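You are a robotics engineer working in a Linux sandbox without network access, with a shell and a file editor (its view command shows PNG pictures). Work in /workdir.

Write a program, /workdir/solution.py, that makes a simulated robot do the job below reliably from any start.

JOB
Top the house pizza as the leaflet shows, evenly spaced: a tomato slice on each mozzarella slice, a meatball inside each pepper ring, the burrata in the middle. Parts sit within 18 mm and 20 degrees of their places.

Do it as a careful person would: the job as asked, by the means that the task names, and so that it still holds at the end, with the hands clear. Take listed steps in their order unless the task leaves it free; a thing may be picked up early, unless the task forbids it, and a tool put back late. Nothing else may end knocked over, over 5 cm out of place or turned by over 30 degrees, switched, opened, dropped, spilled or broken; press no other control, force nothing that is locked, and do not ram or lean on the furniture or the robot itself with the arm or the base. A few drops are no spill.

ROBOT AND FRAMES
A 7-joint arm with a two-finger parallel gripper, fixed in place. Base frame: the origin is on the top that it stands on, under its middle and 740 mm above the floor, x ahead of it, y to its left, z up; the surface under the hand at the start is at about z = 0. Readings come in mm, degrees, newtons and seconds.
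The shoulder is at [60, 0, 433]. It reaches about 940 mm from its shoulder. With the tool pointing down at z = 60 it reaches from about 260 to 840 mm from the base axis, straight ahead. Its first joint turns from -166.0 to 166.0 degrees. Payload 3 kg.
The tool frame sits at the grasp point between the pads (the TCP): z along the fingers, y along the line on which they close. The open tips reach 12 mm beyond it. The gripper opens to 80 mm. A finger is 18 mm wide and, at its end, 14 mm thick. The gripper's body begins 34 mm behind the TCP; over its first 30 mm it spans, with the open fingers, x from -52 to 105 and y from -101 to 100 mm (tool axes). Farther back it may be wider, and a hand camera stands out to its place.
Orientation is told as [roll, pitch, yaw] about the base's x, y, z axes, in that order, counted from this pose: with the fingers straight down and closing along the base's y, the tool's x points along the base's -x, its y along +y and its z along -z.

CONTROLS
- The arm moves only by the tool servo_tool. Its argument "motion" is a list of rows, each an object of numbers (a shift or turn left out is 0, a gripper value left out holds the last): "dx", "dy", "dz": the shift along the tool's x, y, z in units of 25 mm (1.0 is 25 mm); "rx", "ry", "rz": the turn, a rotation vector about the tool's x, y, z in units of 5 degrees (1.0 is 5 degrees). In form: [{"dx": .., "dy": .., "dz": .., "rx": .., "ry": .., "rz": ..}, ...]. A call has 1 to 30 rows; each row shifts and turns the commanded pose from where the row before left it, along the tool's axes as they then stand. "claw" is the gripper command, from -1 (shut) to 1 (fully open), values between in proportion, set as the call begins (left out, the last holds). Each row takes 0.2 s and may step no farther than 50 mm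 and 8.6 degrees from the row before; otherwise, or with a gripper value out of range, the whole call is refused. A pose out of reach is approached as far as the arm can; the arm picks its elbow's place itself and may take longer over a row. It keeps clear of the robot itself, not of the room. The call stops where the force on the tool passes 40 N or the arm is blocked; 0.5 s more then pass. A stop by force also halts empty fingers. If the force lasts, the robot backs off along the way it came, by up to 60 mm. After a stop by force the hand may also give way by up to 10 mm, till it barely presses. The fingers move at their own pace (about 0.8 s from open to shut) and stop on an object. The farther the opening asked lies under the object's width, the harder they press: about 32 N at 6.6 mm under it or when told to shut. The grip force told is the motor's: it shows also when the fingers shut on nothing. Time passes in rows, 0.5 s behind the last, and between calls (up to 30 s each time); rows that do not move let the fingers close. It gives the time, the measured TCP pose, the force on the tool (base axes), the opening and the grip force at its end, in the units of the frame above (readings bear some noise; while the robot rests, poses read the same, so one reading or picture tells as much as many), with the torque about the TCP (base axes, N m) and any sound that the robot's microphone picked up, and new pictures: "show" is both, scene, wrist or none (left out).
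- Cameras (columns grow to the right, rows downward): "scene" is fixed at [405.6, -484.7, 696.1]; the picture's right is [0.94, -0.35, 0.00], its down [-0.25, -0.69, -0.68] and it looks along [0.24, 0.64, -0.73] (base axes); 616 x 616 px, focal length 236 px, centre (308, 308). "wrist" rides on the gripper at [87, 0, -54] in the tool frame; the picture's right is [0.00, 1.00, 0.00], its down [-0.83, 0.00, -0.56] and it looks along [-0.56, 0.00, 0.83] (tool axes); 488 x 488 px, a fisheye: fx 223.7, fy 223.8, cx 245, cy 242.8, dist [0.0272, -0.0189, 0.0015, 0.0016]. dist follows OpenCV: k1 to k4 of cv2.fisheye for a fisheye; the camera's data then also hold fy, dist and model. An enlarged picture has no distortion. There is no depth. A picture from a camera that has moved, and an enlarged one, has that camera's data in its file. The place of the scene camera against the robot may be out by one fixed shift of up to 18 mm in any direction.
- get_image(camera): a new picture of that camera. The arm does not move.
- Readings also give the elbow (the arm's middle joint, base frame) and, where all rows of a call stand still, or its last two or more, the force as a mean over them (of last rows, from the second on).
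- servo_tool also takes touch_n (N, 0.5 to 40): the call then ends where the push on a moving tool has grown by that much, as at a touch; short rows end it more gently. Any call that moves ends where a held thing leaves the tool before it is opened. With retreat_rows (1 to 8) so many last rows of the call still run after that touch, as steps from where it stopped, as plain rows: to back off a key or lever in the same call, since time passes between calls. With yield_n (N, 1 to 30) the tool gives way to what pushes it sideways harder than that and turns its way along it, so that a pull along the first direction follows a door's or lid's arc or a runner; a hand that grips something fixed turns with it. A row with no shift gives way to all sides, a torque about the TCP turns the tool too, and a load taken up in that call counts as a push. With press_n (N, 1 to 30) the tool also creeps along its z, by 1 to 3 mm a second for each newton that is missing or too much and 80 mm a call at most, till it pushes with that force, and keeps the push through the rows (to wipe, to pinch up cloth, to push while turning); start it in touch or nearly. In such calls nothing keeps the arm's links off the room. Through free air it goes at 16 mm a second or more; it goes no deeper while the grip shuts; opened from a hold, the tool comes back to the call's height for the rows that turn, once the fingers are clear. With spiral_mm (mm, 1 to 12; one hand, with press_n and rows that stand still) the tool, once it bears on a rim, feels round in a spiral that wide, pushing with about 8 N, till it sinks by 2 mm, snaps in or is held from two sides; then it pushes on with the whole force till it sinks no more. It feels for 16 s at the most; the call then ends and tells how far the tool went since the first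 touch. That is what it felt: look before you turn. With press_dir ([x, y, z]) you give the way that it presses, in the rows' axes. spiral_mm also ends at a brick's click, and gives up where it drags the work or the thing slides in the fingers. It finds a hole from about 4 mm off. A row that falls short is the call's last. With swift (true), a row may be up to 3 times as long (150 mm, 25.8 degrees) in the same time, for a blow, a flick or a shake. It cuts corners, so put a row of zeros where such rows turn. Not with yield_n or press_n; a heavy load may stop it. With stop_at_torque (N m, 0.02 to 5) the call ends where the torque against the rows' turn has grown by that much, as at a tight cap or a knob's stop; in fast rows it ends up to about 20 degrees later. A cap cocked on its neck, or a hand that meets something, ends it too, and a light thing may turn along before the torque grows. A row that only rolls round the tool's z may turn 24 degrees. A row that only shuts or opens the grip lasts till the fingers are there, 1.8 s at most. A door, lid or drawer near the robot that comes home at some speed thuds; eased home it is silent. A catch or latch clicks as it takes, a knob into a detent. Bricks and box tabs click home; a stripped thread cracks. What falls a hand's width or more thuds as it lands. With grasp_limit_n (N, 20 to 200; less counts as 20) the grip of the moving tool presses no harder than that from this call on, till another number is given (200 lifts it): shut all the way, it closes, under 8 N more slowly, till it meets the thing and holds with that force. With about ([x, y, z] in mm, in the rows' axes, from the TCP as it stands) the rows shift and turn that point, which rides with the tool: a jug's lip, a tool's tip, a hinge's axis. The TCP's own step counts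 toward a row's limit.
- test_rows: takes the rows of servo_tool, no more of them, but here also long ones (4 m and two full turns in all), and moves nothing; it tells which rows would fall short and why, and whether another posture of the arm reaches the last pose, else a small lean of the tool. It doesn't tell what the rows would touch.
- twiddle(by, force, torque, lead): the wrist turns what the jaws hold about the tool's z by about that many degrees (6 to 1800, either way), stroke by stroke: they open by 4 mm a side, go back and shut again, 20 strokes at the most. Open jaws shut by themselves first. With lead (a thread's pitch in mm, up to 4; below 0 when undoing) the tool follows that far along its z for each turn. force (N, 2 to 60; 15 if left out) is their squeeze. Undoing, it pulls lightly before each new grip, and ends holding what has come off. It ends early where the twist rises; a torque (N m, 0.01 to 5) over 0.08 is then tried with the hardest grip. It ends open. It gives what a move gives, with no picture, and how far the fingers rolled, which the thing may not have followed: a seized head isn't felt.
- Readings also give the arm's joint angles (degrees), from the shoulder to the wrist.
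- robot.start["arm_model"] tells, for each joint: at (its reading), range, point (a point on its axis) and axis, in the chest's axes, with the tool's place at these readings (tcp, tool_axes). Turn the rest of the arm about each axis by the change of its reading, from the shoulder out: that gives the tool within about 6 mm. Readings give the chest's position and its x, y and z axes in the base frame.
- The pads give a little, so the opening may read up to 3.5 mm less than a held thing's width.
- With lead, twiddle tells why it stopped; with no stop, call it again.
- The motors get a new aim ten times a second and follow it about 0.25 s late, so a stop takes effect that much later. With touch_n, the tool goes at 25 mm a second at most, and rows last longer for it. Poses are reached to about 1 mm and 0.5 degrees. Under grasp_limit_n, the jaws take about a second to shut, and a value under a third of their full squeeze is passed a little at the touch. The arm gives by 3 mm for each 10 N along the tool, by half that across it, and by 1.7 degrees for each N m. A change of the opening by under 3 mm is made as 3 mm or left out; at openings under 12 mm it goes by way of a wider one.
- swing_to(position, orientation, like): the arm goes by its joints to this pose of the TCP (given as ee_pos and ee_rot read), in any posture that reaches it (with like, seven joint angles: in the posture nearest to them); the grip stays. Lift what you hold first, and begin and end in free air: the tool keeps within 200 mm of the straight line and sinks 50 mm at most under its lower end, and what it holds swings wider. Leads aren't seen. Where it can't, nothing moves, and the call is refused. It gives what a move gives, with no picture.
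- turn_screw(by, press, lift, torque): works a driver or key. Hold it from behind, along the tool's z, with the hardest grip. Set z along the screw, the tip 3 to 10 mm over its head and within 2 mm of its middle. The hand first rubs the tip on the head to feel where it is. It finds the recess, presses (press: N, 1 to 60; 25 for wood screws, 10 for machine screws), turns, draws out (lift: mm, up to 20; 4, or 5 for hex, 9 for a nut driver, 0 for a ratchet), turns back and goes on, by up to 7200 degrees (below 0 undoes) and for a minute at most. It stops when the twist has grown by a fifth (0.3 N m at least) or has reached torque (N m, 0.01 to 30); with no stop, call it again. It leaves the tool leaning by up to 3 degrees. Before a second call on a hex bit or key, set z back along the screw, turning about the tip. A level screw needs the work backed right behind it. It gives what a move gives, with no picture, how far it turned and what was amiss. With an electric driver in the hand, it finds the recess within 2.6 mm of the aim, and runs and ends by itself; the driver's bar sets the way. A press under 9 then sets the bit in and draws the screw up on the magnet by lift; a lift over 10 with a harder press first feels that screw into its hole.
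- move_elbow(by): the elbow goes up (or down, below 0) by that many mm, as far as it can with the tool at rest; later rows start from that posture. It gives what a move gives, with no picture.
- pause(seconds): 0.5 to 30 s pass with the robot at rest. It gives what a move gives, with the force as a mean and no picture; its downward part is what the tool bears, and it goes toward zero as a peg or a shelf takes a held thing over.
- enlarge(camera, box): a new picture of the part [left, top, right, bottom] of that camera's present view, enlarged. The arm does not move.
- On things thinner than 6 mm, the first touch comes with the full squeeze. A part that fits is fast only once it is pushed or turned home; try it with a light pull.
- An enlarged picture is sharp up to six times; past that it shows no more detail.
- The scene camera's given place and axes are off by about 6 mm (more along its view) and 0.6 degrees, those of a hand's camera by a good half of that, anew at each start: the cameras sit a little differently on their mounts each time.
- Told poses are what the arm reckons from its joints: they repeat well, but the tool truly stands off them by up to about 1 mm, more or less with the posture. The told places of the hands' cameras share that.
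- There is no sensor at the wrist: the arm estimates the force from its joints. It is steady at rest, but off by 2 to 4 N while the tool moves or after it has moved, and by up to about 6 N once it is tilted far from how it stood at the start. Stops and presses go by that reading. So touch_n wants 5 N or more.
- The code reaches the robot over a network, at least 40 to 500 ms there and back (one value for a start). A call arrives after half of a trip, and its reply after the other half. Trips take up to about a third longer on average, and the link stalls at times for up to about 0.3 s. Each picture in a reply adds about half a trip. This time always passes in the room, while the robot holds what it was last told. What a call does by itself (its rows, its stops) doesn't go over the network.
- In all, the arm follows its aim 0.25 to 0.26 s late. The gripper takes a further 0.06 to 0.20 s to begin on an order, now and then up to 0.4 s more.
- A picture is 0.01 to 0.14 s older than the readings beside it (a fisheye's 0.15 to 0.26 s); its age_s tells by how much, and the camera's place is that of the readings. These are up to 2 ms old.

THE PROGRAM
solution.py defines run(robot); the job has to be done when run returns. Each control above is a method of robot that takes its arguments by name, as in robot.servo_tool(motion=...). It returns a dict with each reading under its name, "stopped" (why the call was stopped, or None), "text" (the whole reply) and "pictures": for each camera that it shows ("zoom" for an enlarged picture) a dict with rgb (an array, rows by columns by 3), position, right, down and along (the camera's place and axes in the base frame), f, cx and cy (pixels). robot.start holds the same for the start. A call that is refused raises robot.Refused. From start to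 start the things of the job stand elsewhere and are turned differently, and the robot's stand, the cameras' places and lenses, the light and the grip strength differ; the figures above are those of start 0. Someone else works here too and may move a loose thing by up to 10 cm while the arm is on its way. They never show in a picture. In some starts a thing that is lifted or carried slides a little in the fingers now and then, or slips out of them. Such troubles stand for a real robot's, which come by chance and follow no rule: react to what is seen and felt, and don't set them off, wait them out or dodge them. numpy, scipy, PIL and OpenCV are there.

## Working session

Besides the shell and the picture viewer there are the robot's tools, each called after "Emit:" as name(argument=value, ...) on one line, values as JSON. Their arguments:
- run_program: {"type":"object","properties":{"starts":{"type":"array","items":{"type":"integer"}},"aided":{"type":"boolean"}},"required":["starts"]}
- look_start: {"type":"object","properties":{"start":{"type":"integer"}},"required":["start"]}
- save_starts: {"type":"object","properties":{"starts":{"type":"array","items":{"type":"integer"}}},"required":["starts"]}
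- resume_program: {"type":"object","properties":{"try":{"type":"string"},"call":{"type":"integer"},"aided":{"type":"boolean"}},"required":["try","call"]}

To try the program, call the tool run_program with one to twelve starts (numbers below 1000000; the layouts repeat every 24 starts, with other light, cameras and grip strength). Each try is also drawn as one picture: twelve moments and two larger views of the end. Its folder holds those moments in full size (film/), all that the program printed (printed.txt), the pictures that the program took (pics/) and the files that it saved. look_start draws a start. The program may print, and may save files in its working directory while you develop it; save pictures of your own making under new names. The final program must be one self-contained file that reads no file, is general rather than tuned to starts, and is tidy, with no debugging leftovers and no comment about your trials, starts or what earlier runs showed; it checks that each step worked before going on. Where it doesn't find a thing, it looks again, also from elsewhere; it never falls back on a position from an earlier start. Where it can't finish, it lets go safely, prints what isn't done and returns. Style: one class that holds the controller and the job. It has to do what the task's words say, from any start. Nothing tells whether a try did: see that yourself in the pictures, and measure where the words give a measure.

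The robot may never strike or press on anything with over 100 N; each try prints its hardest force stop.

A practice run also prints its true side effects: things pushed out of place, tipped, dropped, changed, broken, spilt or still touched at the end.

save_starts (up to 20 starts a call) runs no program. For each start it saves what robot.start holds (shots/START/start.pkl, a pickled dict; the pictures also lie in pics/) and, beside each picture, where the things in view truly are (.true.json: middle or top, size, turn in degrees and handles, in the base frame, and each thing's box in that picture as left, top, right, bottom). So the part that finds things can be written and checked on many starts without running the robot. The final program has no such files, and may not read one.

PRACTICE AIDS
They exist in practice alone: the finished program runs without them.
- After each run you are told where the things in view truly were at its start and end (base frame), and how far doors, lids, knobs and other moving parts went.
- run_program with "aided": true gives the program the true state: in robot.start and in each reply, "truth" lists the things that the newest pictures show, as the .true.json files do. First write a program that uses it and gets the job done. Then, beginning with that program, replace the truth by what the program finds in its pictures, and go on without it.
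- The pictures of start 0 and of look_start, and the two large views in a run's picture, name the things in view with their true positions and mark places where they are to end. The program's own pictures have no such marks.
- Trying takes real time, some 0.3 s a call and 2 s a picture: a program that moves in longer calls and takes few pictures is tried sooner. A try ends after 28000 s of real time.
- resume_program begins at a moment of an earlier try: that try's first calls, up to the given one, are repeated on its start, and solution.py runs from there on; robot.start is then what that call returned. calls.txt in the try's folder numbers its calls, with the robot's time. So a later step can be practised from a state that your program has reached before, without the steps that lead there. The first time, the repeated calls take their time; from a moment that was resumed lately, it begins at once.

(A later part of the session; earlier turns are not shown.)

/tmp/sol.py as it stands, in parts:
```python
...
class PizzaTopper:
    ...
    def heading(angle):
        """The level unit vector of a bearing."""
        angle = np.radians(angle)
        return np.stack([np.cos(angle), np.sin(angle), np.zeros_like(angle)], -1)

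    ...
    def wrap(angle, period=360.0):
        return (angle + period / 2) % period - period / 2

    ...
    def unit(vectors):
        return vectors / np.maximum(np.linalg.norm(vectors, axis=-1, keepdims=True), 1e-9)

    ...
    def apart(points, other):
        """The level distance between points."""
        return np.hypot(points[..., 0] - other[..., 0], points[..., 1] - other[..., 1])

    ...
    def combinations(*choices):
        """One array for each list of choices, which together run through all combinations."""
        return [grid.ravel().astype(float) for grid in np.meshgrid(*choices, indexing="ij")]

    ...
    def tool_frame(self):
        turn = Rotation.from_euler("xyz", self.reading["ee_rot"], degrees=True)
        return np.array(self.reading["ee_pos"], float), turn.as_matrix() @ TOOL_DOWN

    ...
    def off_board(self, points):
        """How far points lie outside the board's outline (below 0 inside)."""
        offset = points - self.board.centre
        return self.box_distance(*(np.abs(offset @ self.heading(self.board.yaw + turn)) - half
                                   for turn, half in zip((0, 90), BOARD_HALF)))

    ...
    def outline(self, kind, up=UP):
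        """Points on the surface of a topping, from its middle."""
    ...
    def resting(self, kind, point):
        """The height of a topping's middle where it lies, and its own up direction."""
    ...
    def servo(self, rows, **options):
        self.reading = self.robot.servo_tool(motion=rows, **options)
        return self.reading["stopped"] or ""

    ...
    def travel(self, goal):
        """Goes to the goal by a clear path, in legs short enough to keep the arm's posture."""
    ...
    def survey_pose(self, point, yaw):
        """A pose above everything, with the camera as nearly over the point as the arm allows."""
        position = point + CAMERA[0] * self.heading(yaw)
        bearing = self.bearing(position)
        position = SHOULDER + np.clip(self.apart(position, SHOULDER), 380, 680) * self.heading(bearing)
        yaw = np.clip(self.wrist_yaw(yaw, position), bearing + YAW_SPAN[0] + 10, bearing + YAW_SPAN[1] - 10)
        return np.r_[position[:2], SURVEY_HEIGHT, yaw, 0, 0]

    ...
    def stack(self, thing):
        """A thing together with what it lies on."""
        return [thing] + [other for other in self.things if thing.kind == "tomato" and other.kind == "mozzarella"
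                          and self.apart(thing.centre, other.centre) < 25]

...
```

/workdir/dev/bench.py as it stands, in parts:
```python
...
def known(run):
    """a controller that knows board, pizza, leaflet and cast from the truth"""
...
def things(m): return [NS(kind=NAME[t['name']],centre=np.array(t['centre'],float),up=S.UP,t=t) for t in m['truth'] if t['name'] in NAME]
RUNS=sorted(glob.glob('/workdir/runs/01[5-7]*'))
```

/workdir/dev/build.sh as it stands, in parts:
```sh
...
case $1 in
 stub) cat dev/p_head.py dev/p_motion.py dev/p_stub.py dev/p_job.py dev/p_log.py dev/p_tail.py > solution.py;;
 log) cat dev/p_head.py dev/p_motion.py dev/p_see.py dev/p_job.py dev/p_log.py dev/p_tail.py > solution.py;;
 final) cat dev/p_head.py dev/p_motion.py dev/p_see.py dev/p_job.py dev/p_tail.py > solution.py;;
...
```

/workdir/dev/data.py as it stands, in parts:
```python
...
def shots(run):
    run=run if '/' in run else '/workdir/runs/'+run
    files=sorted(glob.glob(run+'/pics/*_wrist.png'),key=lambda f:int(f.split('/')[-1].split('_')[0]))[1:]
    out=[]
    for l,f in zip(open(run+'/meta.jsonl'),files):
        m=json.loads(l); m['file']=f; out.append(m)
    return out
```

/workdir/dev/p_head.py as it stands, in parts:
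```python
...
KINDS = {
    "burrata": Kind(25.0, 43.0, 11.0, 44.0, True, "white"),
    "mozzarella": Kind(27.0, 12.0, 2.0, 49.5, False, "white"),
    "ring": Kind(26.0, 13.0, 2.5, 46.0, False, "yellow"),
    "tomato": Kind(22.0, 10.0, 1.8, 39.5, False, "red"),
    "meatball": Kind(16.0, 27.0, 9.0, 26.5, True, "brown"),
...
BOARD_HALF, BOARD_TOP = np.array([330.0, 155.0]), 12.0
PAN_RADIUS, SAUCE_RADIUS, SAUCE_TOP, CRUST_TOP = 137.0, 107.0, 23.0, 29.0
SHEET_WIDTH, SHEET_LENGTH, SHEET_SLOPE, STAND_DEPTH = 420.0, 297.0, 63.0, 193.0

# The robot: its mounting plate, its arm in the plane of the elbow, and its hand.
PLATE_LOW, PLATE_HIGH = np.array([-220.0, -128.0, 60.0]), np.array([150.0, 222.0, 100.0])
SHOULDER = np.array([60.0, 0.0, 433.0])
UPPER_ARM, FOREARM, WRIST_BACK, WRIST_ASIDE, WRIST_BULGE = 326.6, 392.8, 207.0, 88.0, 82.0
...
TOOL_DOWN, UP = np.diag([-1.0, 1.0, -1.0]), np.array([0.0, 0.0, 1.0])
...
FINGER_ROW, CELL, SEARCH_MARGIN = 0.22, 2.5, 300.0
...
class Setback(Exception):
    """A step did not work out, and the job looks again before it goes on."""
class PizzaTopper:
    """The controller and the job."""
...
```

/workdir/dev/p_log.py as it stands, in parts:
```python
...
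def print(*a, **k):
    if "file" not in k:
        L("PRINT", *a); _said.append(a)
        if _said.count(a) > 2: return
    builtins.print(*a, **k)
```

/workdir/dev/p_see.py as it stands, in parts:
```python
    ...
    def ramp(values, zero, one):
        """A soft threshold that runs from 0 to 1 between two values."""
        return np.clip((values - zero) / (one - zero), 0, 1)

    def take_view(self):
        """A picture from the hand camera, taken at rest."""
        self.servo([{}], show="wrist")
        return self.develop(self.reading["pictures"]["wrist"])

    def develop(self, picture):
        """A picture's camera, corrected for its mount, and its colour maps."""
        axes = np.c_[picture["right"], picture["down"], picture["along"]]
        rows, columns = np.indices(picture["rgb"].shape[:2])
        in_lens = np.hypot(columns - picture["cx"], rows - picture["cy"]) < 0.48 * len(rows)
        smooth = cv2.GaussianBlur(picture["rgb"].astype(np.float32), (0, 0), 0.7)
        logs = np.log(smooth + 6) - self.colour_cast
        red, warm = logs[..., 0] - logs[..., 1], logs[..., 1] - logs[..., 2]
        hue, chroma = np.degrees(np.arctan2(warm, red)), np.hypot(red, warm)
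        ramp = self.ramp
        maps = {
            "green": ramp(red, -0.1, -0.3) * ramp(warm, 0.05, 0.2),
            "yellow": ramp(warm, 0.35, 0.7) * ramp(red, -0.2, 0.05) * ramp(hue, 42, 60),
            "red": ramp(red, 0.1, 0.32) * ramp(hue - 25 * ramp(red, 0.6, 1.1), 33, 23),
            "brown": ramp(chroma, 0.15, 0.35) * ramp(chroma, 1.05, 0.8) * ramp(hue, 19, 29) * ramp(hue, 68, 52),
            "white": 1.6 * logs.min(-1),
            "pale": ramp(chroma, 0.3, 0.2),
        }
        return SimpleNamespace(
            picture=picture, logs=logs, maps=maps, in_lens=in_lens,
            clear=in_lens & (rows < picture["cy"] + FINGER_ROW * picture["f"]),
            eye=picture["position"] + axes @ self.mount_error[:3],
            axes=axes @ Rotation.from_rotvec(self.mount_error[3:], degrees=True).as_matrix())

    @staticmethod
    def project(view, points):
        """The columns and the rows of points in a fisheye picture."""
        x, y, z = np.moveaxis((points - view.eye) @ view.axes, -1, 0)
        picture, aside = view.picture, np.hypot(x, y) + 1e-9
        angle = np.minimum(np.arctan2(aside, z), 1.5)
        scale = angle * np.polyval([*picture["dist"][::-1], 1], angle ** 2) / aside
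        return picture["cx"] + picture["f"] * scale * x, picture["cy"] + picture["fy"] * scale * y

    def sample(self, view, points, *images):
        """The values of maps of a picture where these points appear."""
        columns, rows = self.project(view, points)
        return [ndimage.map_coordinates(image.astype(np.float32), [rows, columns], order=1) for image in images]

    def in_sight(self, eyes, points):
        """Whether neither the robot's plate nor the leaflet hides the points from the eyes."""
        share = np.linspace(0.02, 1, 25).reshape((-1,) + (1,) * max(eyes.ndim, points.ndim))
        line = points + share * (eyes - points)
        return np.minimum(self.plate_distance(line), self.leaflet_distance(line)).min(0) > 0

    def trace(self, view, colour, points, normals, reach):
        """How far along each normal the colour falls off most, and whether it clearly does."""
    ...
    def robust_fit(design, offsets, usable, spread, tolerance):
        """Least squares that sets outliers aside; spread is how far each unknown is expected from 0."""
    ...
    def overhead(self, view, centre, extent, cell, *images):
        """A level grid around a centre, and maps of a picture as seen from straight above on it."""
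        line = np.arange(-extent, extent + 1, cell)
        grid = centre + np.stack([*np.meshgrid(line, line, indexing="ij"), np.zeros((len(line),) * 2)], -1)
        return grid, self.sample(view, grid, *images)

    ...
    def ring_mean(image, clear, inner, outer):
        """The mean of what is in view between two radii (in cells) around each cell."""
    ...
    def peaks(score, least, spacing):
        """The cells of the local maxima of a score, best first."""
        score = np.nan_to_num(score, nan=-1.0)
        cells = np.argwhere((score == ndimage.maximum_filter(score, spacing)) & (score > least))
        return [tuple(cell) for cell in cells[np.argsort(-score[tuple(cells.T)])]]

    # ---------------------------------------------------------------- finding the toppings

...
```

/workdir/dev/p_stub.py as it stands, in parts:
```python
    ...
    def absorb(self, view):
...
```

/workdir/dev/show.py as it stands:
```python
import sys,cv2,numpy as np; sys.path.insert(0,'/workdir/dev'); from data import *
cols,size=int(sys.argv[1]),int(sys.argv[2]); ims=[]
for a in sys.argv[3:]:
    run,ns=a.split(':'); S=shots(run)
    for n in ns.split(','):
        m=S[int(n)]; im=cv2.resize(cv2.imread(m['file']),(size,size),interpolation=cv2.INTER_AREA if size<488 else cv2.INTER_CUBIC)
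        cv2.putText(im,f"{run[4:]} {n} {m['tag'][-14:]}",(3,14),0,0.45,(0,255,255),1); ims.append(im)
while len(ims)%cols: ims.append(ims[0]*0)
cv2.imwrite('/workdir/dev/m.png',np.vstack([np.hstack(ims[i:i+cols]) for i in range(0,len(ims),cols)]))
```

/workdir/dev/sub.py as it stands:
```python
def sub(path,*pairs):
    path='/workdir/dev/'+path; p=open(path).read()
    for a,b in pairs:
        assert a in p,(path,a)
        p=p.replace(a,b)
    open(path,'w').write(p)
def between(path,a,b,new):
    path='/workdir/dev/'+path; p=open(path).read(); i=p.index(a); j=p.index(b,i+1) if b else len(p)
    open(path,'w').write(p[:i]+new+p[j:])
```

View /workdir/dev/m.png

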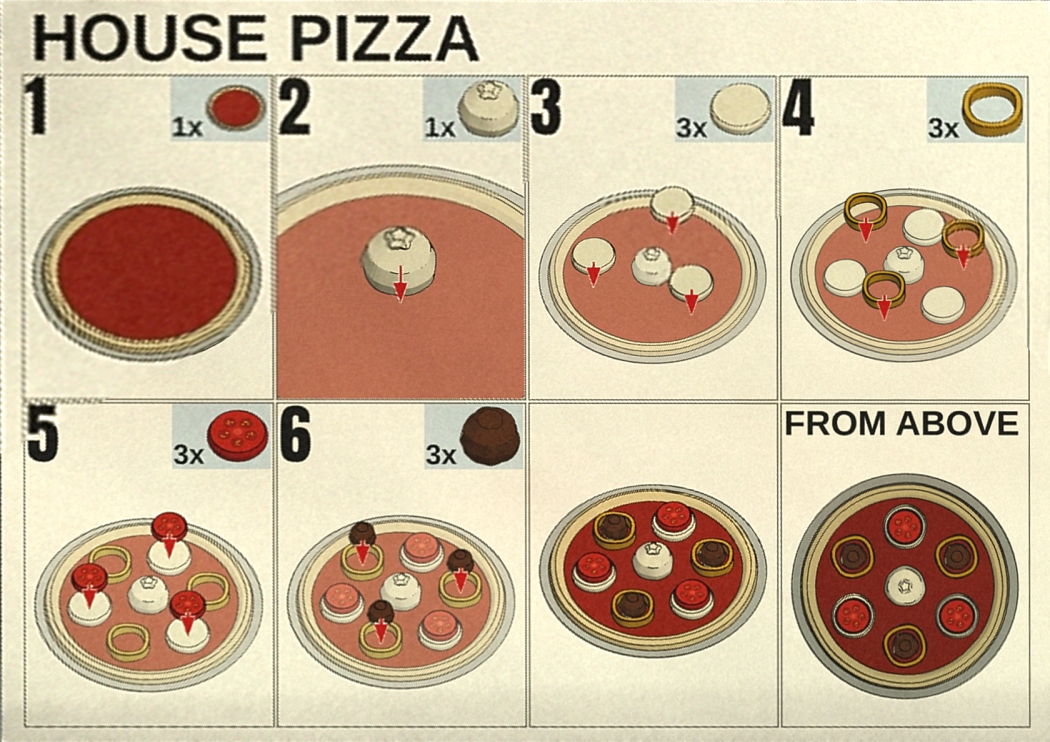

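```bash
cd /workdir/dev; python3 - <<'E'
from bench import *
import collections
D=collections.defaultdict(list)
for run in RUNS:
    for m in shots(run):
        if m['held'] and 'check_hold' in m['tag']:
            c=S.PizzaTopper(NS(start={})); c.reading=m; p,A=c.tool_frame(); e=p+A@m['held']['offset']
            T=[t for t in things(m) if t.kind==m['held']['kind']]; d=min([np.linalg.norm(t.centre-e) for t in T]+[999])
            off=(min(T,key=lambda t:np.linalg.norm(t.centre-e)).centre-e)@A if T else None
            D[m['held']['kind'],d<16].append((m['width'],m['force'],off,run[-9:],m['n']))
for k in sorted(D):
    v=D[k]; print(k,len(v),'w',np.percentile([a[0] for a in v],(0,10,50,90,100)),'f',np.percentile([a[1] for a in v],(0,10,50,90,100)), 'off',np.abs([a[2] for a in v]).max(0).round(1) if k[1] else [(a[3],a[4],a[0],a[1]) for a in v])
E
for r in 015_start1 016_start8 017_start46; do grep picture ../runs/$r/log.txt | tail -32 | awk '{printf "%s:%s ",$2,$3} END{print ""}'; done
```

```text
('burrata', np.True_) 20 w [45.2  45.38 45.95 46.5  46.8 ] f [ 5.3   5.99  8.2  11.21 13.5 ] off [1.5 2.5 3.2]
('meatball', np.False_) 1 w [26.2 26.2 26.2 26.2 26.2] f [0. 0. 0. 0. 0.] off [('7_start69', 71, 26.2, 0.0)]
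('meatball', np.True_) 38 w [28.5 28.6 29.  29.4 29.4] f [ 7.    8.47 11.1  15.11 19.2 ] off [1.1 1.2 2.3]
('mozzarella', np.False_) 2 w [49.3  49.36 49.6  49.84 49.9 ] f [0. 0. 0. 0. 0.] off [('7_start46', 14, 49.3, 0.0), ('7_start46', 23, 49.9, 0.0)]
('mozzarella', np.True_) 65 w [48.1  48.72 49.6  49.9  50.1 ] f [0.7  1.   1.4  1.96 2.7 ] off [1.1 1.  6. ]
('ring', np.False_) 3 w [44.8  45.   45.8  45.88 45.9 ] f [0.   0.02 0.1  0.1  0.1 ] off [('15_start4', 39, 45.9, 0.1), ('6_start14', 39, 44.8, 0.1), ('7_start38', 34, 45.8, 0.0)]
('ring', np.True_) 54 w [47.7  48.19 49.   49.87 50.1 ] f [ 9.2  10.73 13.85 20.2  22.6 ] off [1.2 1.  1. ]
('tomato', np.False_) 1 w [39.5 39.5 39.5 39.5 39.5] f [0.1 0.1 0.1 0.1 0.1] off [('6_start10', 45, 39.5, 0.1)]
('tomato', np.True_) 51 w [37.8 38.7 39.6 40.  40.3] f [0.2 0.8 1.7 2.2 3.3] off [1.6 1.2 2.9]
40:put/look_at/look 41:pick/look_at/look 42:pick/look 43:pick/check_hold 44:put/check_hold 45:put/look_at/look 46:pick/look_at/look 47:pick/look 48:pick/check_hold 49:put/check_hold 50:put/look_at/look 51:pick/look_at/look 52:pick/look 53:pick/check_hold 54:put/check_hold 55:put/look_at/look 56:pick/look_at/look 57:pick/look 58:pick/check_hold 59:put/check_hold 60:put/look_at/look 61:pick/look_at/look 62:pick/look 63:pick/check_hold 64:put/check_hold 65:put/look_at/look 66:pick/look_at/look 67:pick/look 68:pick/check_hold 69:put/check_hold 70:put/look_at/look 71:look_at/look 
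41:put/look_at/look 42:pick/look_at/look 43:pick/look 44:pick/check_hold 45:put/check_hold 46:put/look_at/look 47:pick/look_at/look 48:pick/look 49:pick/check_hold 50:put/check_hold 51:put/look_at/look 52:pick/look_at/look 53:pick/look 54:pick/check_hold 55:put/check_hold 56:put/look_at/look 57:pick/look_at/look 58:pick/look 59:pick/check_hold 60:put/check_hold 61:put/look_at/look 62:pick/look_at/look 63:pick/look 64:pick/check_hold 65:put/check_hold 66:put/look_at/look 67:pick/look_at/look 68:pick/look 69:pick/check_hold 70:put/check_hold 71:put/look_at/look 72:look_at/look 
67:pick/check_hold 68:look 69:look 70:look 71:look 72:look 73:look 74:look 75:look 76:look 77:look 78:look 79:look 80:look 81:look 82:look 83:look 84:look 85:look 86:look 87:look 88:look 89:look 90:look 91:look 92:look 93:look 94:look 95:look 96:look 97:put/check_hold 98:put/look_at/look 
```

```bash
cd /workdir; python3 dev/show.py 4 366 015_start1:43,44,45,71 016_start8:49,50,51,72 017_start46:13,14,23,28; grep -E "picture 6[6-9]|picture 9[5-8]" -A3 runs/017_start46/log.txt | cut -c1-200 | head -40
```

```text
      picture 66 pick/look [828.5, 177.8, 92.0, 180.2, 32.0]
   plan_grasp (<meatball [880.0, 178.0, 13.5]>) -> (37.9, [873.0, 178.0, 19.9, 180.0, 32.0], 46.0) cpu=0.1
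   route ([828.5, 177.8, 92.0, 180.2, 32.0], [828.0, 178.0, 91.9, 180.0, 32.0]) -> ([828.0, 178.0, 91.9, 180.0, 32.0]) cpu=0.0
   lower ([873.0, 178.0, 19.9, 180.0, 32.0]) -> 1.4 cpu=0.0 w=46.2 g=0.0 F=[1.0, 1.0, 0.5] j=[16, 89, -7, 45, -9, 16, -154]
--
      picture 67 pick/check_hold [827.5, 178.2, 91.8, 180.2, 32.1]
   check_hold () -> None cpu=0.0 w=29.1 g=8.4 F=[2.3, 0.7, 0.8]
 > put () t=490.5
   plan_release ((< [498.0, 125.0, 29.5]>, < [616.0, 83.0, 29.5]>, < [593.0, 206.0, 29.5]>)) -> [492.2, 123.8, 52.4, 192.0, 32.1] cpu=0.1
--
      picture 68 look [554.3, 131.3, 117.7, 188.9, 31.8]
 > put () t=495.6
   plan_release ((< [498.0, 125.0, 29.5]>, < [616.0, 83.0, 29.5]>, < [593.0, 206.0, 29.5]>)) -> [492.2, 123.8, 52.4, 192.0, 32.1] cpu=0.1
   route ([554.3, 131.3, 117.7, 188.9, 31.8], [448.0, 114.4, 124.5, 192.0, 32.1]) -> ([448.0, 114.4, 124.5, 192.0, 32.1]) cpu=0.0
--
      picture 69 look [548.4, 130.6, 119.3, 188.9, 31.4]
 > put () t=498.2
   plan_release ((< [498.0, 125.0, 29.5]>, < [616.0, 83.0, 29.5]>, < [593.0, 206.0, 29.5]>)) -> [492.2, 123.8, 52.4, 192.0, 32.1] cpu=0.1
   route ([548.4, 130.6, 119.3, 188.9, 31.4], [448.0, 114.4, 124.5, 192.0, 32.1]) -> ([448.0, 114.4, 124.5, 192.0, 32.1]) cpu=0.0
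--
      picture 95 look [473.9, 121.5, 135.9, 191.0, 26.7]
 > put () t=564.8
   plan_release ((< [498.0, 125.0, 29.5]>, < [616.0, 83.0, 29.5]>, < [593.0, 206.0, 29.5]>)) -> [492.2, 123.8, 52.4, 192.0, 32.1] cpu=0.1
   route ([473.9, 121.5, 135.9, 191.0, 26.7], [448.0, 114.4, 124.5, 192.0, 32.1]) -> ([448.0, 114.4, 124.5, 192.0, 32.1]) cpu=0.0
--
      picture 96 look [473.2, 121.0, 136.2, 191.0, 26.7]
 > put () t=567.4
   plan_release ((< [686.2, 318.8, 0.0]>, < [657.9, 347.1, 0.0]>, < [756.9, 163.2, 0.0]>, < [742.8, 233.9, 0.0]>)) -> [751.1, 162.0, 31.8, 192.0, 32.1] cpu=0.4
   route ([473.2, 121.0, 136.2, 191.0, 26.7], [707.0, 152.6, 103.8, 192.0, 32.1]) -> ([707.0, 152.6, 103.8, 192.0, 32.1]) cpu=0.0
      picture 97 put/check_hold [706.5, 153.5, 103.2, 192.3, 31.9]
   check_hold () -> None cpu=0.0 w=29.1 g=9.0 F=[1.3, 0.7, -0.6]
   plan_release ((< [686.2, 318.8, 0.0]>, < [657.9, 347.1, 0.0]>, < [756.9, 163.2, 0.0]>, < [742.8, 233.9, 0.0]>)) -> [751.1, 162.0, 31.8, 192.0, 32.1] cpu=0.4
   route ([706.5, 153.5, 103.2, 192.3, 31.9], [707.0, 152.6, 103.8, 192.0, 32.1]) -> ([707.0, 152.6, 103.8, 192.0, 32.1]) cpu=0.0
--
      picture 98 put/look_at/look [674.0, 133.8, 161.9, 200.3, -0.1]
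PRINT Not done: meatball
```

View /workdir/dev/m.png

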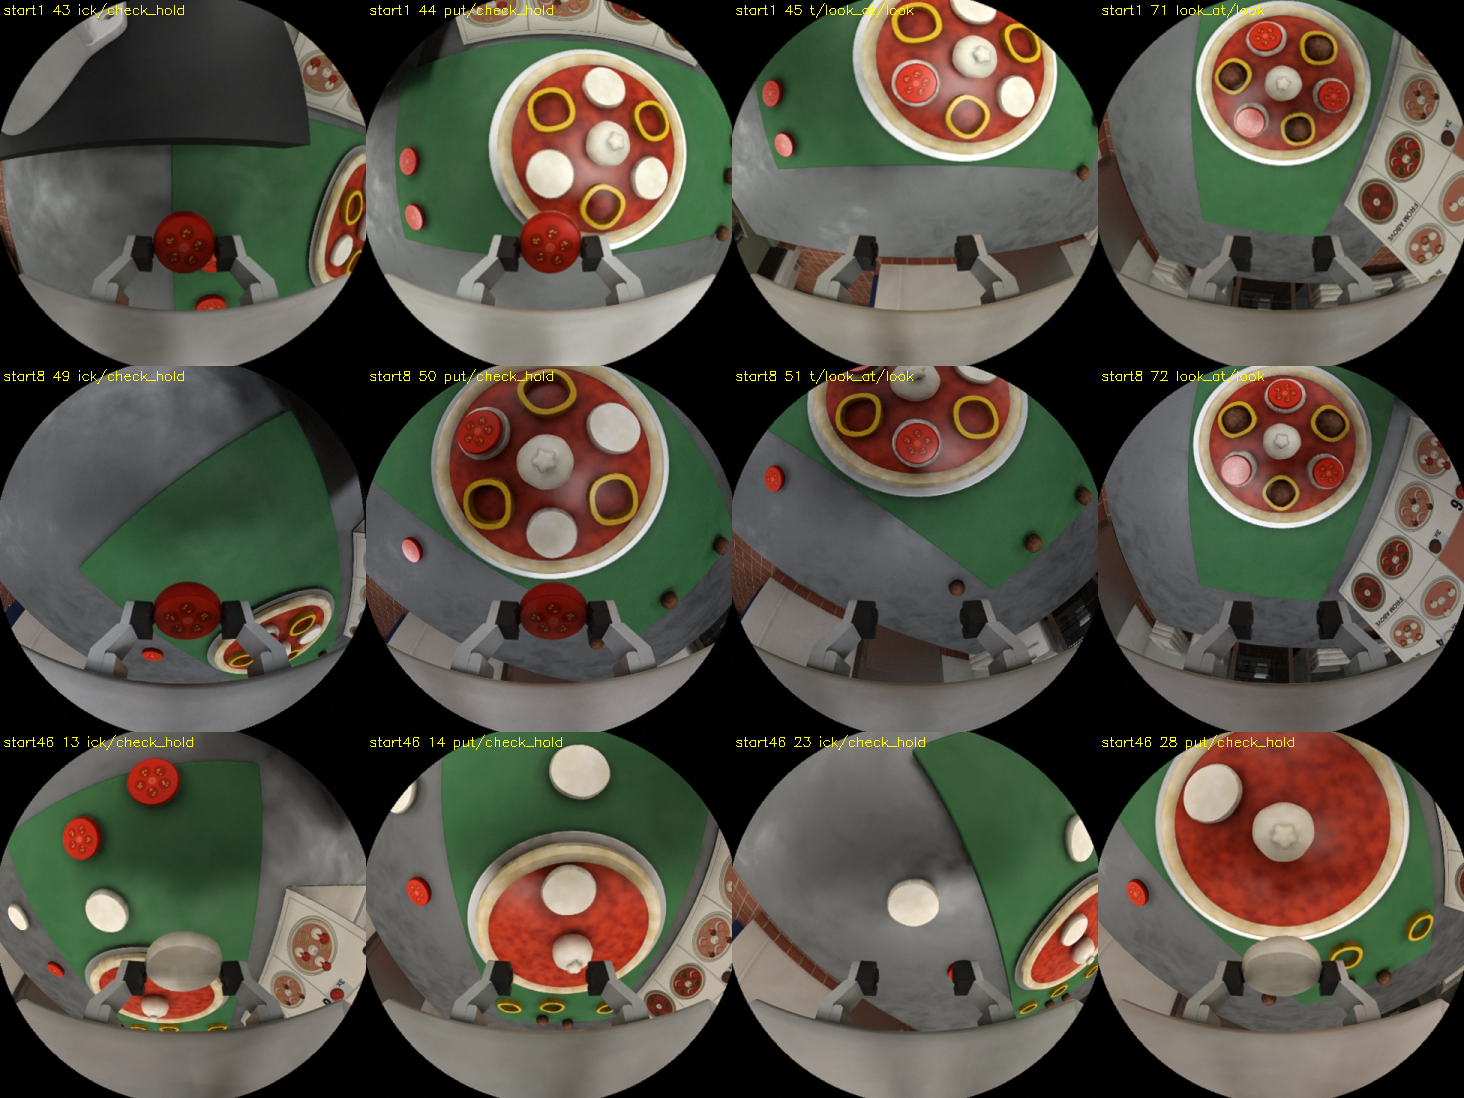

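```bash
cd /workdir; for r in runs/01[5-7]*; do awk '/> pick/{k=$3} /wait/{if(k~/tomato|mozz/) printf "\n%s %s %s %s |",substr(FILENAME,10,7),substr(k,3,3),$(NF-4),$(NF-3)} /check_hold \(/{if(k~/tomato|mozz/) printf " %s %s",$(NF-4),$(NF-3)} /! check_hold/{if(k~/tomato|mozz/) printf " LOST"}' $r/log.txt; done | sed 's/w=//g; s/g=//g; s/start//' | sort -k2,2 -k4,4n | pr -3 -t -w 170
```

```text
							 14 moz 49.5 1.6 | 49.5 1.1 49.5 1.4 49.5 1.6		  1/ tom 39.5 1.3 | 39.5 1.3 39.5 1.4
69 moz 49.7 0.7 | 49.7 1.2 49.7 1.3 49.7 1.3		 46 moz 49.9 1.6 | 49.9 1.7 49.9 0.8			  4/ tom 39.6 1.3 | 39.6 1.1 39.6 0.9
9/ moz 49.9 0.8 | 49.9 1.4 49.9 1.1			 69 moz 50.1 1.6 | 49.9 1.5 49.9 1.2			  9/ tom 39.5 1.3 | 39.5 0.7 39.5 0.8
1/ moz 49.4 1.0 | 49.4 0.7 49.4 1.3 49.4 1.5		 38 moz 49.6 1.7 | 49.6 1.4 49.6 1.0 49.6 1.5		  46 tom 40.0 1.4 | 39.4 2.0 39.4 1.9
8/ moz 49.6 1.0 | 49.6 1.0 49.6 1.3			 4/ moz 49.8 1.7 | 49.8 1.5 49.8 1.6 49.8 1.4		  46 tom 40.3 1.4 | 40.3 2.1 40.3 1.3
1/ moz 49.9 1.1 | 49.8 1.5 49.8 1.6			 14 moz 49.0 1.8 | 49.0 1.8 49.0 1.3			  1/ tom 40.0 1.5 | 40.0 1.7 40.0 1.7
10 moz 49.8 1.1 | 49.8 1.5 49.8 1.7			 9/ moz 48.6 1.8 | 48.6 2.0 48.6 1.7 48.6 1.9		  10 tom 39.9 1.5 | 39.9 1.5 39.9 1.4
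38 moz 50.0 1.1 | 50.0 1.8 50.0 1.2			 46 moz 49.6 2.3 | 49.9 0.9 LOST			  4/ tom 39.3 1.6 | 39.3 1.8 39.3 1.8
8/ moz 49.8 1.1 | 49.8 1.1 49.8 1.4			 46 moz 49.6 2.4 | 49.0 0.9 49.0 1.1			  1/ tom 39.7 1.7 | 39.7 1.1 39.7 1.2
4/ moz 48.9 1.2 | 48.9 2.0 48.9 1.6			 10 moz 48.1 2.5 | 48.1 2.0 48.1 2.0			  69 tom 39.8 1.8 | 39.8 0.7 39.8 1.4 39.8 1.9
9/ moz 49.7 1.2 | 49.7 1.0 49.7 1.4			 46 moz 49.6 2.7 | 49.3 2.7 49.0 0.9			  8/ tom 39.7 1.8 | 39.7 1.9 39.7 1.7
10 moz 49.6 1.3 | 49.4 1.5 49.4 1.9 49.4 1.1		 46 moz 50.5 3.1 | LOST					  8/ tom 39.5 2.0 | 39.5 1.7 39.5 2.0
22 moz 50.1 1.3 | 50.1 1.1				 38 tom 39.7 0.5 | 39.7 0.8 39.7 0.2			  10 tom 39.1 2.1 | 39.1 2.2 39.1 2.2 39.1 2.1
38 moz 49.6 1.3 | 49.6 1.2 49.6 1.5			 4/ tom 39.6 0.8 | 39.6 0.6 39.6 0.7			  69 tom 39.8 2.1 | 39.8 2.2 39.8 1.0 39.8 1.5
4/ moz 49.5 1.3 | 49.5 1.4 49.5 1.4			 9/ tom 39.8 0.8 | 39.0 1.4 39.0 1.2			  9/ tom 38.7 2.1 | 38.7 2.5 38.7 1.7
8/ moz 49.8 1.4 | 49.8 1.2 49.8 1.1 49.8 1.0		 10 tom 39.9 1.2 | 39.9 1.4 LOST			  10 tom 39.1 2.4 | 39.1 2.1 39.1 1.9 39.1 2.2
1/ moz 49.8 1.5 | 49.8 1.3 49.8 1.4			 69 tom 40.0 1.2 | 40.0 1.6 40.0 1.8			  46 tom 37.8 3.1 | 37.8 3.0 37.8 3.3
14 moz 48.2 1.5 | 48.2 2.1 48.2 1.7			 8/ tom 39.9 1.2 | 39.9 1.3 39.9 1.9			  14 tom 38.0 3.6 | 38.0 2.7 38.0 3.2
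69 moz 49.5 1.5 | 49.5 2.1 49.5 1.3 49.5 1.1
```

```bash
cd /workdir/dev; cp p_see.py p_see_v1.py; python3 - <<'E'
from sub import *
between('p_see.py','    def take_view(self):','    def develop(self, picture):','''    def take_picture(self):
        """A picture from the hand camera, taken at rest."""
        self.servo([{}], show="wrist")
        return self.reading["pictures"]["wrist"]

''')
sub('p_see.py',('''        return SimpleNamespace(
            picture=picture, logs=logs, maps=maps, in_lens=in_lens,
            clear=in_lens & (rows < picture["cy"] + FINGER_ROW * picture["f"]),
            eye=picture["position"] + axes @ self.mount_error[:3],
            axes=axes @ Rotation.from_rotvec(self.mount_error[3:], degrees=True).as_matrix())
''','''        view = SimpleNamespace(
            picture=picture, logs=logs, maps=maps, eye=picture["position"] + axes @ self.mount_error[:3],
            axes=axes @ Rotation.from_rotvec(self.mount_error[3:], degrees=True).as_matrix(),
            clear=(in_lens & (rows < picture["cy"] + FINGER_ROW * picture["f"])).astype(np.float32))
        if self.held is not None:
            position, tool_axes = self.tool_frame()
            load = position + (self.held.offset + 1.2 * (self.held.outline - self.held.offset)) @ tool_axes.T
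            cv2.fillConvexPoly(view.clear, cv2.convexHull(np.int32(np.transpose(self.project(view, load)))), 0)
        return view
'''))
between('p_see.py','    # ---------------------------------------------------------------- finding the toppings',None,'''    # ---------------------------------------------------------------- finding board, pizza and leaflet

    def green_patch(self):
        """The rectangle around the largest green patch that the hand camera sees; None without one."""
        view = self.develop(self.take_picture())
        grid, (green,) = self.overhead(view, np.r_[view.eye[:2], BOARD_TOP], 750, 5, view.maps["green"] * view.clear)
        green = ndimage.binary_opening(green > 0.5, iterations=2)
        labels, _ = ndimage.label(ndimage.binary_dilation(green, iterations=14))
        areas = np.bincount(labels[green], minlength=1)
        if areas.max() < 500:
            return None
        centre, size, yaw = cv2.minAreaRect(np.float32(grid[green & (labels == areas.argmax())][:, :2]))
        return SimpleNamespace(centre=np.r_[centre, 0], yaw=yaw + 90 * (size[1] > size[0]),
                               whole=np.allclose(sorted(size, reverse=True), 2 * BOARD_HALF, atol=35))

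    def find_board(self):
        """Looks for the green board from where the hand is, and then from one bearing after another."""
        for bearing in (None, 45, 0, 90, -45, 135, -90):
            if bearing is not None:
                self.travel(self.survey_pose(SHOULDER + 420 * self.heading(bearing), bearing))
            patch = self.green_patch()
            for _ in range(2):
                if patch is not None and not patch.whole:
                    self.travel(self.survey_pose(patch.centre, self.bearing(patch.centre)))
                    patch = self.green_patch()
            if patch is not None and patch.whole:
                self.board = patch
                return
        raise Setback("the board is not in sight")

    def balance_colours(self, views):
        """Takes the camera's colour cast from the grey table around the board."""
        samples = []
        for view in views:
            grid, (clear, *logs) = self.overhead(view, self.board.centre, 450, 10, view.clear, *view.logs.transpose(2, 0, 1))
            samples.append(np.stack(logs, -1)[(clear > 0.99) & (np.abs(self.off_board(grid) - 55) < 35)])
        samples = np.vstack(samples)
        self.colour_cast += np.median(samples - samples.mean(1, keepdims=True), axis=0)

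    def fit_flat(self, views, colour, centre, yaw, edge, normals, heights, reaches):
        """Moves a level outline until it fits the pictures; gives centre, yaw and the points seen and fitting.

        The edge shows at the first of the heights from within the outline, and at the second from outside.
        """
        for reach in reaches:
            turn = Rotation.from_euler("z", yaw, degrees=True)
            points, outward = centre + turn.apply(edge), turn.apply(normals)
            traces = [self.trace(view, colour, points + np.outer(np.where(
                np.sum((view.eye - points) * outward, 1) < 0, *heights), UP), outward, reach) for view in views]
            offsets, usable, seen = np.concatenate(traces, axis=1)
            design = np.c_[outward[:, :2], np.radians(np.cross(edge, normals)[:, 2]), np.ones(len(edge))]
            change, fits = self.robust_fit(np.tile(design, (len(views), 1)), offsets, usable > 0, (20, 20, 5, 1), 1.8)
            centre, yaw = centre + np.r_[change[:2], 0], yaw + change[2]
        return centre, yaw, seen.sum(), fits.sum()

    def fit_board(self, views):
        side, share = self.combinations(range(0, 360, 90), np.linspace(-0.92, 0.92, 24))
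        normals = self.heading(side).round()
        edge = (normals + share[:, None] * np.cross(UP, normals)) * np.r_[BOARD_HALF, 0]
        self.board.centre, self.board.yaw, _, _ = self.fit_flat(
            views, "green", self.board.centre, self.board.yaw, edge, normals, (BOARD_TOP, 0), (30, 14, 10))

    def fit_pizza(self, views, centre):
        """The middle of the sauce near a guess, the share of its rim that is in view and the share of that which fits."""
        normals = self.heading(np.arange(0, 360, 5))
        centre, _, seen, fitting = self.fit_flat(views, "red", centre, 0.0, SAUCE_RADIUS * normals, normals,
                                                 (SAUCE_TOP, CRUST_TOP), (20, 12, 10))
        return centre, seen / len(normals), fitting / max(seen, 1)

    def find_pizza(self, views):
        """The middle of the red disc on the board; None if the pictures show none."""
        red = clear = 0
        for view in views:
            grid, flat = self.overhead(view, self.board.centre + SAUCE_TOP * UP, 450, 6,
                                       view.maps["red"] * view.clear, view.clear)
            red, clear = red + flat[0], clear + flat[1]
        red, clear, radius = red / np.maximum(clear, 1e-3), np.minimum(clear, 1), SAUCE_RADIUS / 6
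        score = self.ring_mean(red, clear, 0.6 * radius, radius) - self.ring_mean(red, clear, radius, 1.3 * radius)
        for cell in self.peaks(np.where(self.off_board(grid) < 60, score, 0), 0.25, int(radius))[:3]:
            centre, seen, support = self.fit_pizza(views, grid[cell] * [1, 1, 0])
            if seen > 0.5 and support > 0.6:
                return centre
        return None

    def follow_pizza(self, view):
        """Notes if the pizza, with all that lies on it, is no longer where it was."""
        centre, seen, support = self.fit_pizza([view], self.pizza)
        if seen < 0.5 or self.apart(view.eye, self.pizza) > 1.2 * view.eye[2]:
            return
        if support < 0.6:
            centre = self.find_pizza([view])
        if centre is not None and self.apart(centre, self.pizza) > 5:
            for thing in self.things:
                if self.apart(thing.centre, self.pizza) < PAN_RADIUS:
                    thing.centre = thing.centre + centre - self.pizza
                    thing.rays = [self.plumb_line(thing.centre, 10)]
            self.pizza = centre

    def sheet_match(self, views, stands, spacing):
        """How well the leaflet's red drawings match the pictures, at each stand (foot, yaw, lean and cant)."""
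        along, down = self.combinations(np.arange(6, SHEET_WIDTH, spacing), np.arange(62, SHEET_LENGTH, spacing))
        reach = np.min([np.hypot((along - x) / a, (down - y) / b) for x, y, a, b in SHEET_DRAWINGS], axis=0)
        drawn = self.ramp(reach, 1.1, 0.9)
        run, rise, _ = self.heading(SHEET_SLOPE)
        sheet = np.c_[along - SHEET_WIDTH / 2, np.outer(SHEET_LENGTH - down, (run, rise))]
        points = stands[:, None, :3] + sheet @ Rotation.from_euler("ZYX", stands[:, 3:], degrees=True).as_matrix().transpose(0, 2, 1)
        weights = drawn - drawn.mean()
        return sum(self.sample(view, points, (view.maps["red"] - 0.3) * view.clear)[0] @ weights for view in views) / (
            weights @ drawn)

    def find_leaflet(self, views):
        """Finds the leaflet that faces the pizza, and with it which way up its plan lies."""
        yaw, aside, away = self.combinations(self.board.yaw + np.add.outer(range(0, 360, 90), range(-14, 15, 7)).ravel(),
                                             range(-260, 261, 20), range(100, 420, 16))
        feet = self.pizza + aside[:, None] * self.heading(yaw) + away[:, None] * self.heading(yaw + 90)
        stands = np.c_[feet, yaw, 0 * yaw, 0 * yaw]
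        scores = np.concatenate([self.sheet_match(views, batch, 25) for batch in np.array_split(stands, 10)])
        scale = np.array([10, 10, 10, 3, 3, 3])

        def mismatch(change, stand):
            return 0.01 * np.abs(change[[2, 4, 5]]).sum() - self.sheet_match(views, (stand + scale * change)[None], 6)[0]

        fits = [(optimize.minimize(mismatch, np.zeros(6), stand, "Nelder-Mead", options={
            "initial_simplex": np.eye(7, 6), "xatol": 0.05, "fatol": 0.001}), stand) for stand in stands[np.argsort(-scores)[:4]]]
        fit, stand = min(fits, key=lambda pair: pair[0].fun)
        self.debug = -fit.fun, scores.max(), stand + scale * fit.x
        if -fit.fun < 0.4:
            raise Setback("the leaflet is not in sight")
        stand = stand + scale * fit.x
        self.leaflet = SimpleNamespace(foot=stand[:3], axes=Rotation.from_euler("ZYX", stand[3:], degrees=True).as_matrix())
        self.plan_top = stand[3] + 90 + self.wrap(self.board.yaw - stand[3], 90)

    def map_out(self, pictures):
        """Finds everything in pictures from all sides, and finds it again once the camera is calibrated."""
        self.balance_colours([self.develop(picture) for picture in pictures])
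        for final in (False, True):
            views = [self.develop(picture) for picture in pictures]
            self.fit_board(views)
            self.pizza = self.find_pizza(views)
            if self.pizza is None:
                raise Setback("the pizza is not in sight")
            self.find_leaflet(views)
            self.things = []
            for view in views:
                self.absorb(view)
            self.calibrate()

    def look(self):
        view = self.develop(self.take_picture())
        self.follow_pizza(view)
        self.absorb(view)
        self.calibrate()

    # ---------------------------------------------------------------- finding the toppings

    def candidates(self, view):
        """Spots in a picture that have a topping's colour and about its size."""
        names = ("white", "pale", "yellow", "red", "brown")
        grid, (clear, *flat) = self.overhead(view, np.r_[view.eye[:2], 22], min(1.3 * view.eye[2], 560), CELL,
                                             view.clear, *(view.maps[name] for name in names))
        flat = dict(zip(names, flat))
        clear = clear * (self.off_board(grid) < SEARCH_MARGIN).astype(np.float32)
        found = []
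        for kind in ("mozzarella", "ring", "tomato", "meatball"):
            image, radius = flat[KINDS[kind].colour], KINDS[kind].radius / CELL
            inside = self.ring_mean(image, clear, 0.75 * radius * (kind == "ring"), (1 if kind == "ring" else 0.8) * radius)
            score = inside - self.ring_mean(image, clear, 1.1 * radius, (1.3 if kind == "tomato" else 1.5) * radius)
            if kind == "mozzarella":
                score *= self.ring_mean(flat["pale"], clear, 0, 0.7 * radius) > 0.7
            found += [(kind, grid[cell]) for cell in self.peaks(score, 0.22, int(1.5 * radius))[:8]]
        return found

    def settle(self, kind, eye, point):
        """Where on the line of sight through a point a topping would rest, and its up direction."""
        for _ in range(3):
            height, up = self.resting(kind, point)
            point = eye + (point - eye) * (height - eye[2]) / (point[2] - eye[2])
        return point, up

    def fit_outline(self, view, kind, centre, up):
        """Moves a topping's middle across the line of sight until its outline fits the picture."""
        size, angle = KINDS[kind], np.radians(np.arange(0, 360, 7.5))
        model = self.outline(kind, up)
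        terms = [np.cos(angle), np.sin(angle), np.ones_like(angle)]
        terms += [wave(order * angle) for order in (2, 4) for wave in (np.cos, np.sin)]
        spread = (8, 8, 0.4, 0.25, 0.25) + (0.5 if kind == "ring" else 0.01,) * 2
        for reach in (10, 7, 5):
            distance, sight = np.linalg.norm(centre - view.eye), self.unit(centre - view.eye)
            across = self.unit(np.cross(view.axes[:, 1], sight))
            frame = np.array([across, np.cross(sight, across)])
            normals = np.c_[terms[0], terms[1]] @ frame
            flat = (model - np.outer(model @ sight, sight)) * (distance / (distance + model @ sight))[:, None]
            points = centre + normals * (flat @ normals.T).max(0)[:, None]
            offsets, usable, seen = self.trace(view, size.colour, points, normals, reach)
            change, fits = self.robust_fit(np.transpose(terms), offsets, usable, spread, 0.7 + 0.002 * distance)
            centre = centre + change[:2] @ frame
        core = (0.62 * (points - centre) * np.sqrt(np.linspace(0.02, 1, 8))[:, None, None]).reshape(-1, 3)
        colour, pale, clear = self.sample(view, centre + core, view.maps[size.colour], view.maps["pale"], view.clear)
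        shown = (clear > 0.5) & self.in_sight(view.eye, centre + core)
        plane = np.c_[core @ frame.T, np.ones(len(core))] * shown[:, None]
        relief = colour * shown - plane @ np.linalg.lstsq(plane, colour * shown, rcond=None)[0]
        count = max(shown.sum(), 1)
        return SimpleNamespace(kind=kind, centre=centre, frame=frame, distance=distance, slant=np.hypot(*sight[:2]),
                               seen=seen.mean(), support=fits.sum() / max(seen.sum(), 1), growth=change[2] / size.radius,
                               fill=(pale if size.colour == "white" else colour) @ shown / count,
                               relief=np.sqrt(relief @ relief / count))
''')
sub('p_head.py',('SHEET_WIDTH, SHEET_LENGTH, SHEET_SLOPE, STAND_DEPTH = 420.0, 297.0, 63.0, 193.0\n','''SHEET_WIDTH, SHEET_LENGTH, SHEET_SLOPE, STAND_DEPTH = 420.0, 297.0, 63.0, 193.0
# The sauce in the leaflet's drawings, as ellipses: the middle from the sheet's top left, and the half axes.
SHEET_DRAWINGS = ((59, 109, 36, 27), (160, 122, 50, 38), (261, 109, 36, 27), (362, 109, 36, 27),
                  (59, 241, 36, 27), (160, 241, 36, 27), (261, 227, 36, 27), (362, 234, 35, 35))
'''))
E
cat > t6.py <<'E'
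from bench import *
for run in RUNS:
    k,M=known(run); c=S.PizzaTopper(NS(start={})); out=run[-11:]+' '
    for m in M:
        if 'find_board' in m['tag']:
            c.take_picture=lambda:cam.load(m['file']); p=c.green_patch()
            out+='None ' if p is None else f"{p.whole} {(p.centre-k.board.centre)[:2].round()} {c.wrap(p.yaw-k.board.yaw,180):.1f}; "
            if p is not None and p.whole: c.board=p
    if c.board is None: c.board=NS(centre=k.board.centre+[10,-12,0],yaw=k.board.yaw+2)
    P=[cam.load(m['file']) for m in M if m['tag']=='survey'][:4]; t=time.time()
    c.balance_colours([c.develop(p) for p in P]); V=[c.develop(p) for p in P]; c.fit_board(V); c.pizza=c.find_pizza(V); t1=time.time(); c.find_leaflet(V)
    print(out,'| board',(c.board.centre-k.board.centre)[:2].round(1),round(c.wrap(c.board.yaw-k.board.yaw,180),2),'pizza',(c.pizza-k.pizza)[:2].round(1),np.round(c.fit_pizza(V,c.pizza)[1:],2),'leaf',((c.leaflet.foot-k.leaflet.foot)@k.leaflet.axes).round(),Rot.from_matrix(k.leaflet.axes.T@c.leaflet.axes).as_rotvec(degrees=True).round(1),np.round(c.debug[:2],2),round(t1-t,1),round(time.time()-t1,1))
E
sed -i 's/v=c.develop(cam.load(m\[.file.\])); g,(cl/v=c.develop(cam.load(m["file"])); g,(cl/' bench.py; python3 t6.py
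```

```text
/015_start1 True [5. 2.] 0.0;  | board [-0.3  0.3] -0.0 pizza [-0.7 -1.7] [3.72 0.67] leaf [-3. 10. -0.] [ 0.3 -0.1 -1.5] [1.33 1.14] 0.2 1.4
/015_start4 False [ 52. -99.] 0.0; True [  3. -11.] 0.0;  | board [ 3.7 -1.1] 0.16 pizza [ 4.3 -0.5] [3.83 0.72] leaf [-3.  7. -5.] [-0.  -0.1 -0.7] [1.35 1.27] 0.2 1.6
016_start10 False [ 38. -41.] 0.0; True [ 1. -0.] 0.0;  | board [ 0.1 -1.2] 0.1 pizza [ 0.6 -1.4] [3.57 0.93] leaf [-1.  6. -0.] [0.1 0.4 0.3] [0.87 0.92] 0.2 1.2Traceback (most recent call last):
  File "/workdir/dev/t6.py", line 11, in <module>
    c.balance_colours([c.develop(p) for p in P]); V=[c.develop(p) for p in P]; c.fit_board(V); c.pizza=c.find_pizza(V); t1=time.time(); c.find_leaflet(V)
                                                                                                                                        ~~~~~~~~~~~~~~^^^
  File "sol", line 632, in find_leaflet
TypeError: unsupported operand type(s) for +: 'NoneType' and 'float'
```

```bash
cd /workdir/dev; python3 - <<'E'
from sub import *
sub('p_see.py',('''            change, fits = self.robust_fit(np.tile(design, (len(views), 1)), offsets, usable > 0, (20, 20, 5, 1), 1.8)
''','''            change, fits = self.robust_fit(np.tile(design, (len(views), 1)), offsets, usable > 0, (20, 20, 5, 1),
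                                           1 + 0.007 * views[0].eye[2])
'''))
E
python3 t6.py
```

```text
/015_start1 True [5. 2.] 0.0;  | board [ 0.2 -0.2] 0.05 pizza [ 0.2 -1.1] [3.72 0.99] leaf [-3. 10. -0.] [ 0.1 -0.  -1.5] [1.33 1.17] 0.2 1.4
/015_start4 False [ 52. -99.] 0.0; True [  3. -11.] 0.0;  | board [ 3.5 -1.2] 0.26 pizza [ 3.5 -1.3] [3.83 1.  ] leaf [-3.  6. -5.] [-0.1 -0.2 -0.8] [1.35 1.31] 0.2 1.6
016_start10 False [ 38. -41.] 0.0; True [ 1. -0.] 0.0;  | board [ 0.2 -1.2] 0.09 pizza [ 0.5 -1.5] [3.57 1.  ] leaf [ 0.  8. -2.] [ 0.   0.1 -0.3] [0.87 0.92] 0.2 1.3
016_start14 True [-1. -7.] 0.0; False [10. 12.] 0.0;  | board [-2.8 -1.7] -0.49 pizza [-1.  -1.3] [3.94 1.  ] leaf [ 0.  6. -2.] [-0.1 -1.2 -2.6] [0.98 0.9 ] 0.2 1.4
016_start22 False [-31. -27.] 0.0; False [28. 30.] 0.0;  | board [-1.8 -1.1] 0.03 pizza [-1.  -0.6] [3.85 1.  ] leaf [-1. 10. -1.] [ 0.   0.1 -0.7] [1.25 1.05] 0.2 1.5
/016_start5 False [-70.  -5.] -0.9; True [9. 1.] 0.0;  | board [ 0.  -0.6] -0.69 pizza [0.  0.2] [3.82 0.97] leaf [-1.  9. -5.] [-0.5 -0.1 -2.4] [1.33 1.17] 0.2 1.3
/016_start8 True [-19.  -4.] 0.0; True [-5. -3.] 0.0;  | board [-2.4 -1. ] -0.46 pizza [-2.9  0.9] [3.71 0.7 ] leaf [-2.  8.  0.] [-0.  -0.4  0.1] [0.78 0.77] 0.2 1.2
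/016_start9 True [-7. -1.] 0.0; False [29. 29.] 0.0;  | board [ 0.5 -3.1] 0.01 pizza [ 3.1 -2.4] [3.88 0.82] leaf [-1. 10. -4.] [ 0.1 -0.1 -1.4] [0.93 0.89] 0.2 1.3
017_start29 False [ 59. -85.] -2.6; True [4. 0.] 0.0;  | board [-0.6  1.7] -0.6 pizza [-0.2  1.3] [3.83 1.  ] leaf [0. 9. 4.] [-0.  -0.3 -2.4] [1.1  0.98] 0.2 1.3
017_start38 True [-9. -5.] 0.0; False [15. 10.] 0.0;  | board [ 0.9 -2.4] -0.72 pizza [ 4.7 -1.2] [3.89 0.61] leaf [ 4. 10. -0.] [-0.  -0.  -1.8] [0.89 0.8 ] 0.2 1.4
017_start46 True [-6. -8.] 0.0; False [28. 28.] 0.0;  | board [ 0.5 -1.2] -0.27 pizza [ 0.7 -1.2] [3.89 1.  ] leaf [-0.  6.  0.] [ 0.   0.5 -0.7] [1.31 1.2 ] 0.2 1.4
017_start69 True [-0.  2.] 0.0;  | board [1.  0.1] 0.2 pizza [1.3 0.3] [3.79 1.  ] leaf [-2.  7.  5.] [ 0.9 -0.  -1.5] [1.11 1.23] 0.2 1.5
```

```bash
cd /workdir/dev; cat > t7.py <<'E'
from bench import *
acc=0;w=0
al,dn=np.meshgrid(np.arange(-20,441,1.),np.arange(-20,318,1.)); run_,rise,_=S.PizzaTopper.heading(63.)
ims=[]
for run in RUNS:
    k,M=known(run)
    for m in [m for m in M if m['tag']=='survey'][:4]:
        v=k.develop(cam.load(m['file']))
        P=k.leaflet.foot+np.stack([al-210,8+(297-dn)*run_,(297-dn)*rise],-1)@k.leaflet.axes.T
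        r,cl,g=k.sample(v,P,v.maps['red'],v.clear,v.picture['rgb'][...,1]); acc=acc+np.stack([r*255,g])*cl; w=w+cl
a=acc/np.maximum(w,1e-3); im=np.hstack([cv2.cvtColor(x.astype('u1'),8) for x in a])
for x,y,p,q in S.SHEET_DRAWINGS: cv2.ellipse(im,(x+20,y+20),(p,q),0,0,360,(0,255,0),1)
cv2.rectangle(im,(481,20),(481+420,317),(0,255,0),1)
k,M=known(RUNS[9]); row=[]
for m in M[2:4]:
    v=k.develop(cam.load(m['file'])); row+=[cv2.cvtColor(v.picture['rgb'],4)[:300,14:-13],cv2.cvtColor((v.maps['red']*255).astype('u1'),8)[:300,14:-13]]
cv2.imwrite('m.png',np.vstack([im,np.hstack(row[:2]),np.hstack(row[2:])]))
E
python3 t7.py
```

```text
(no output)
```

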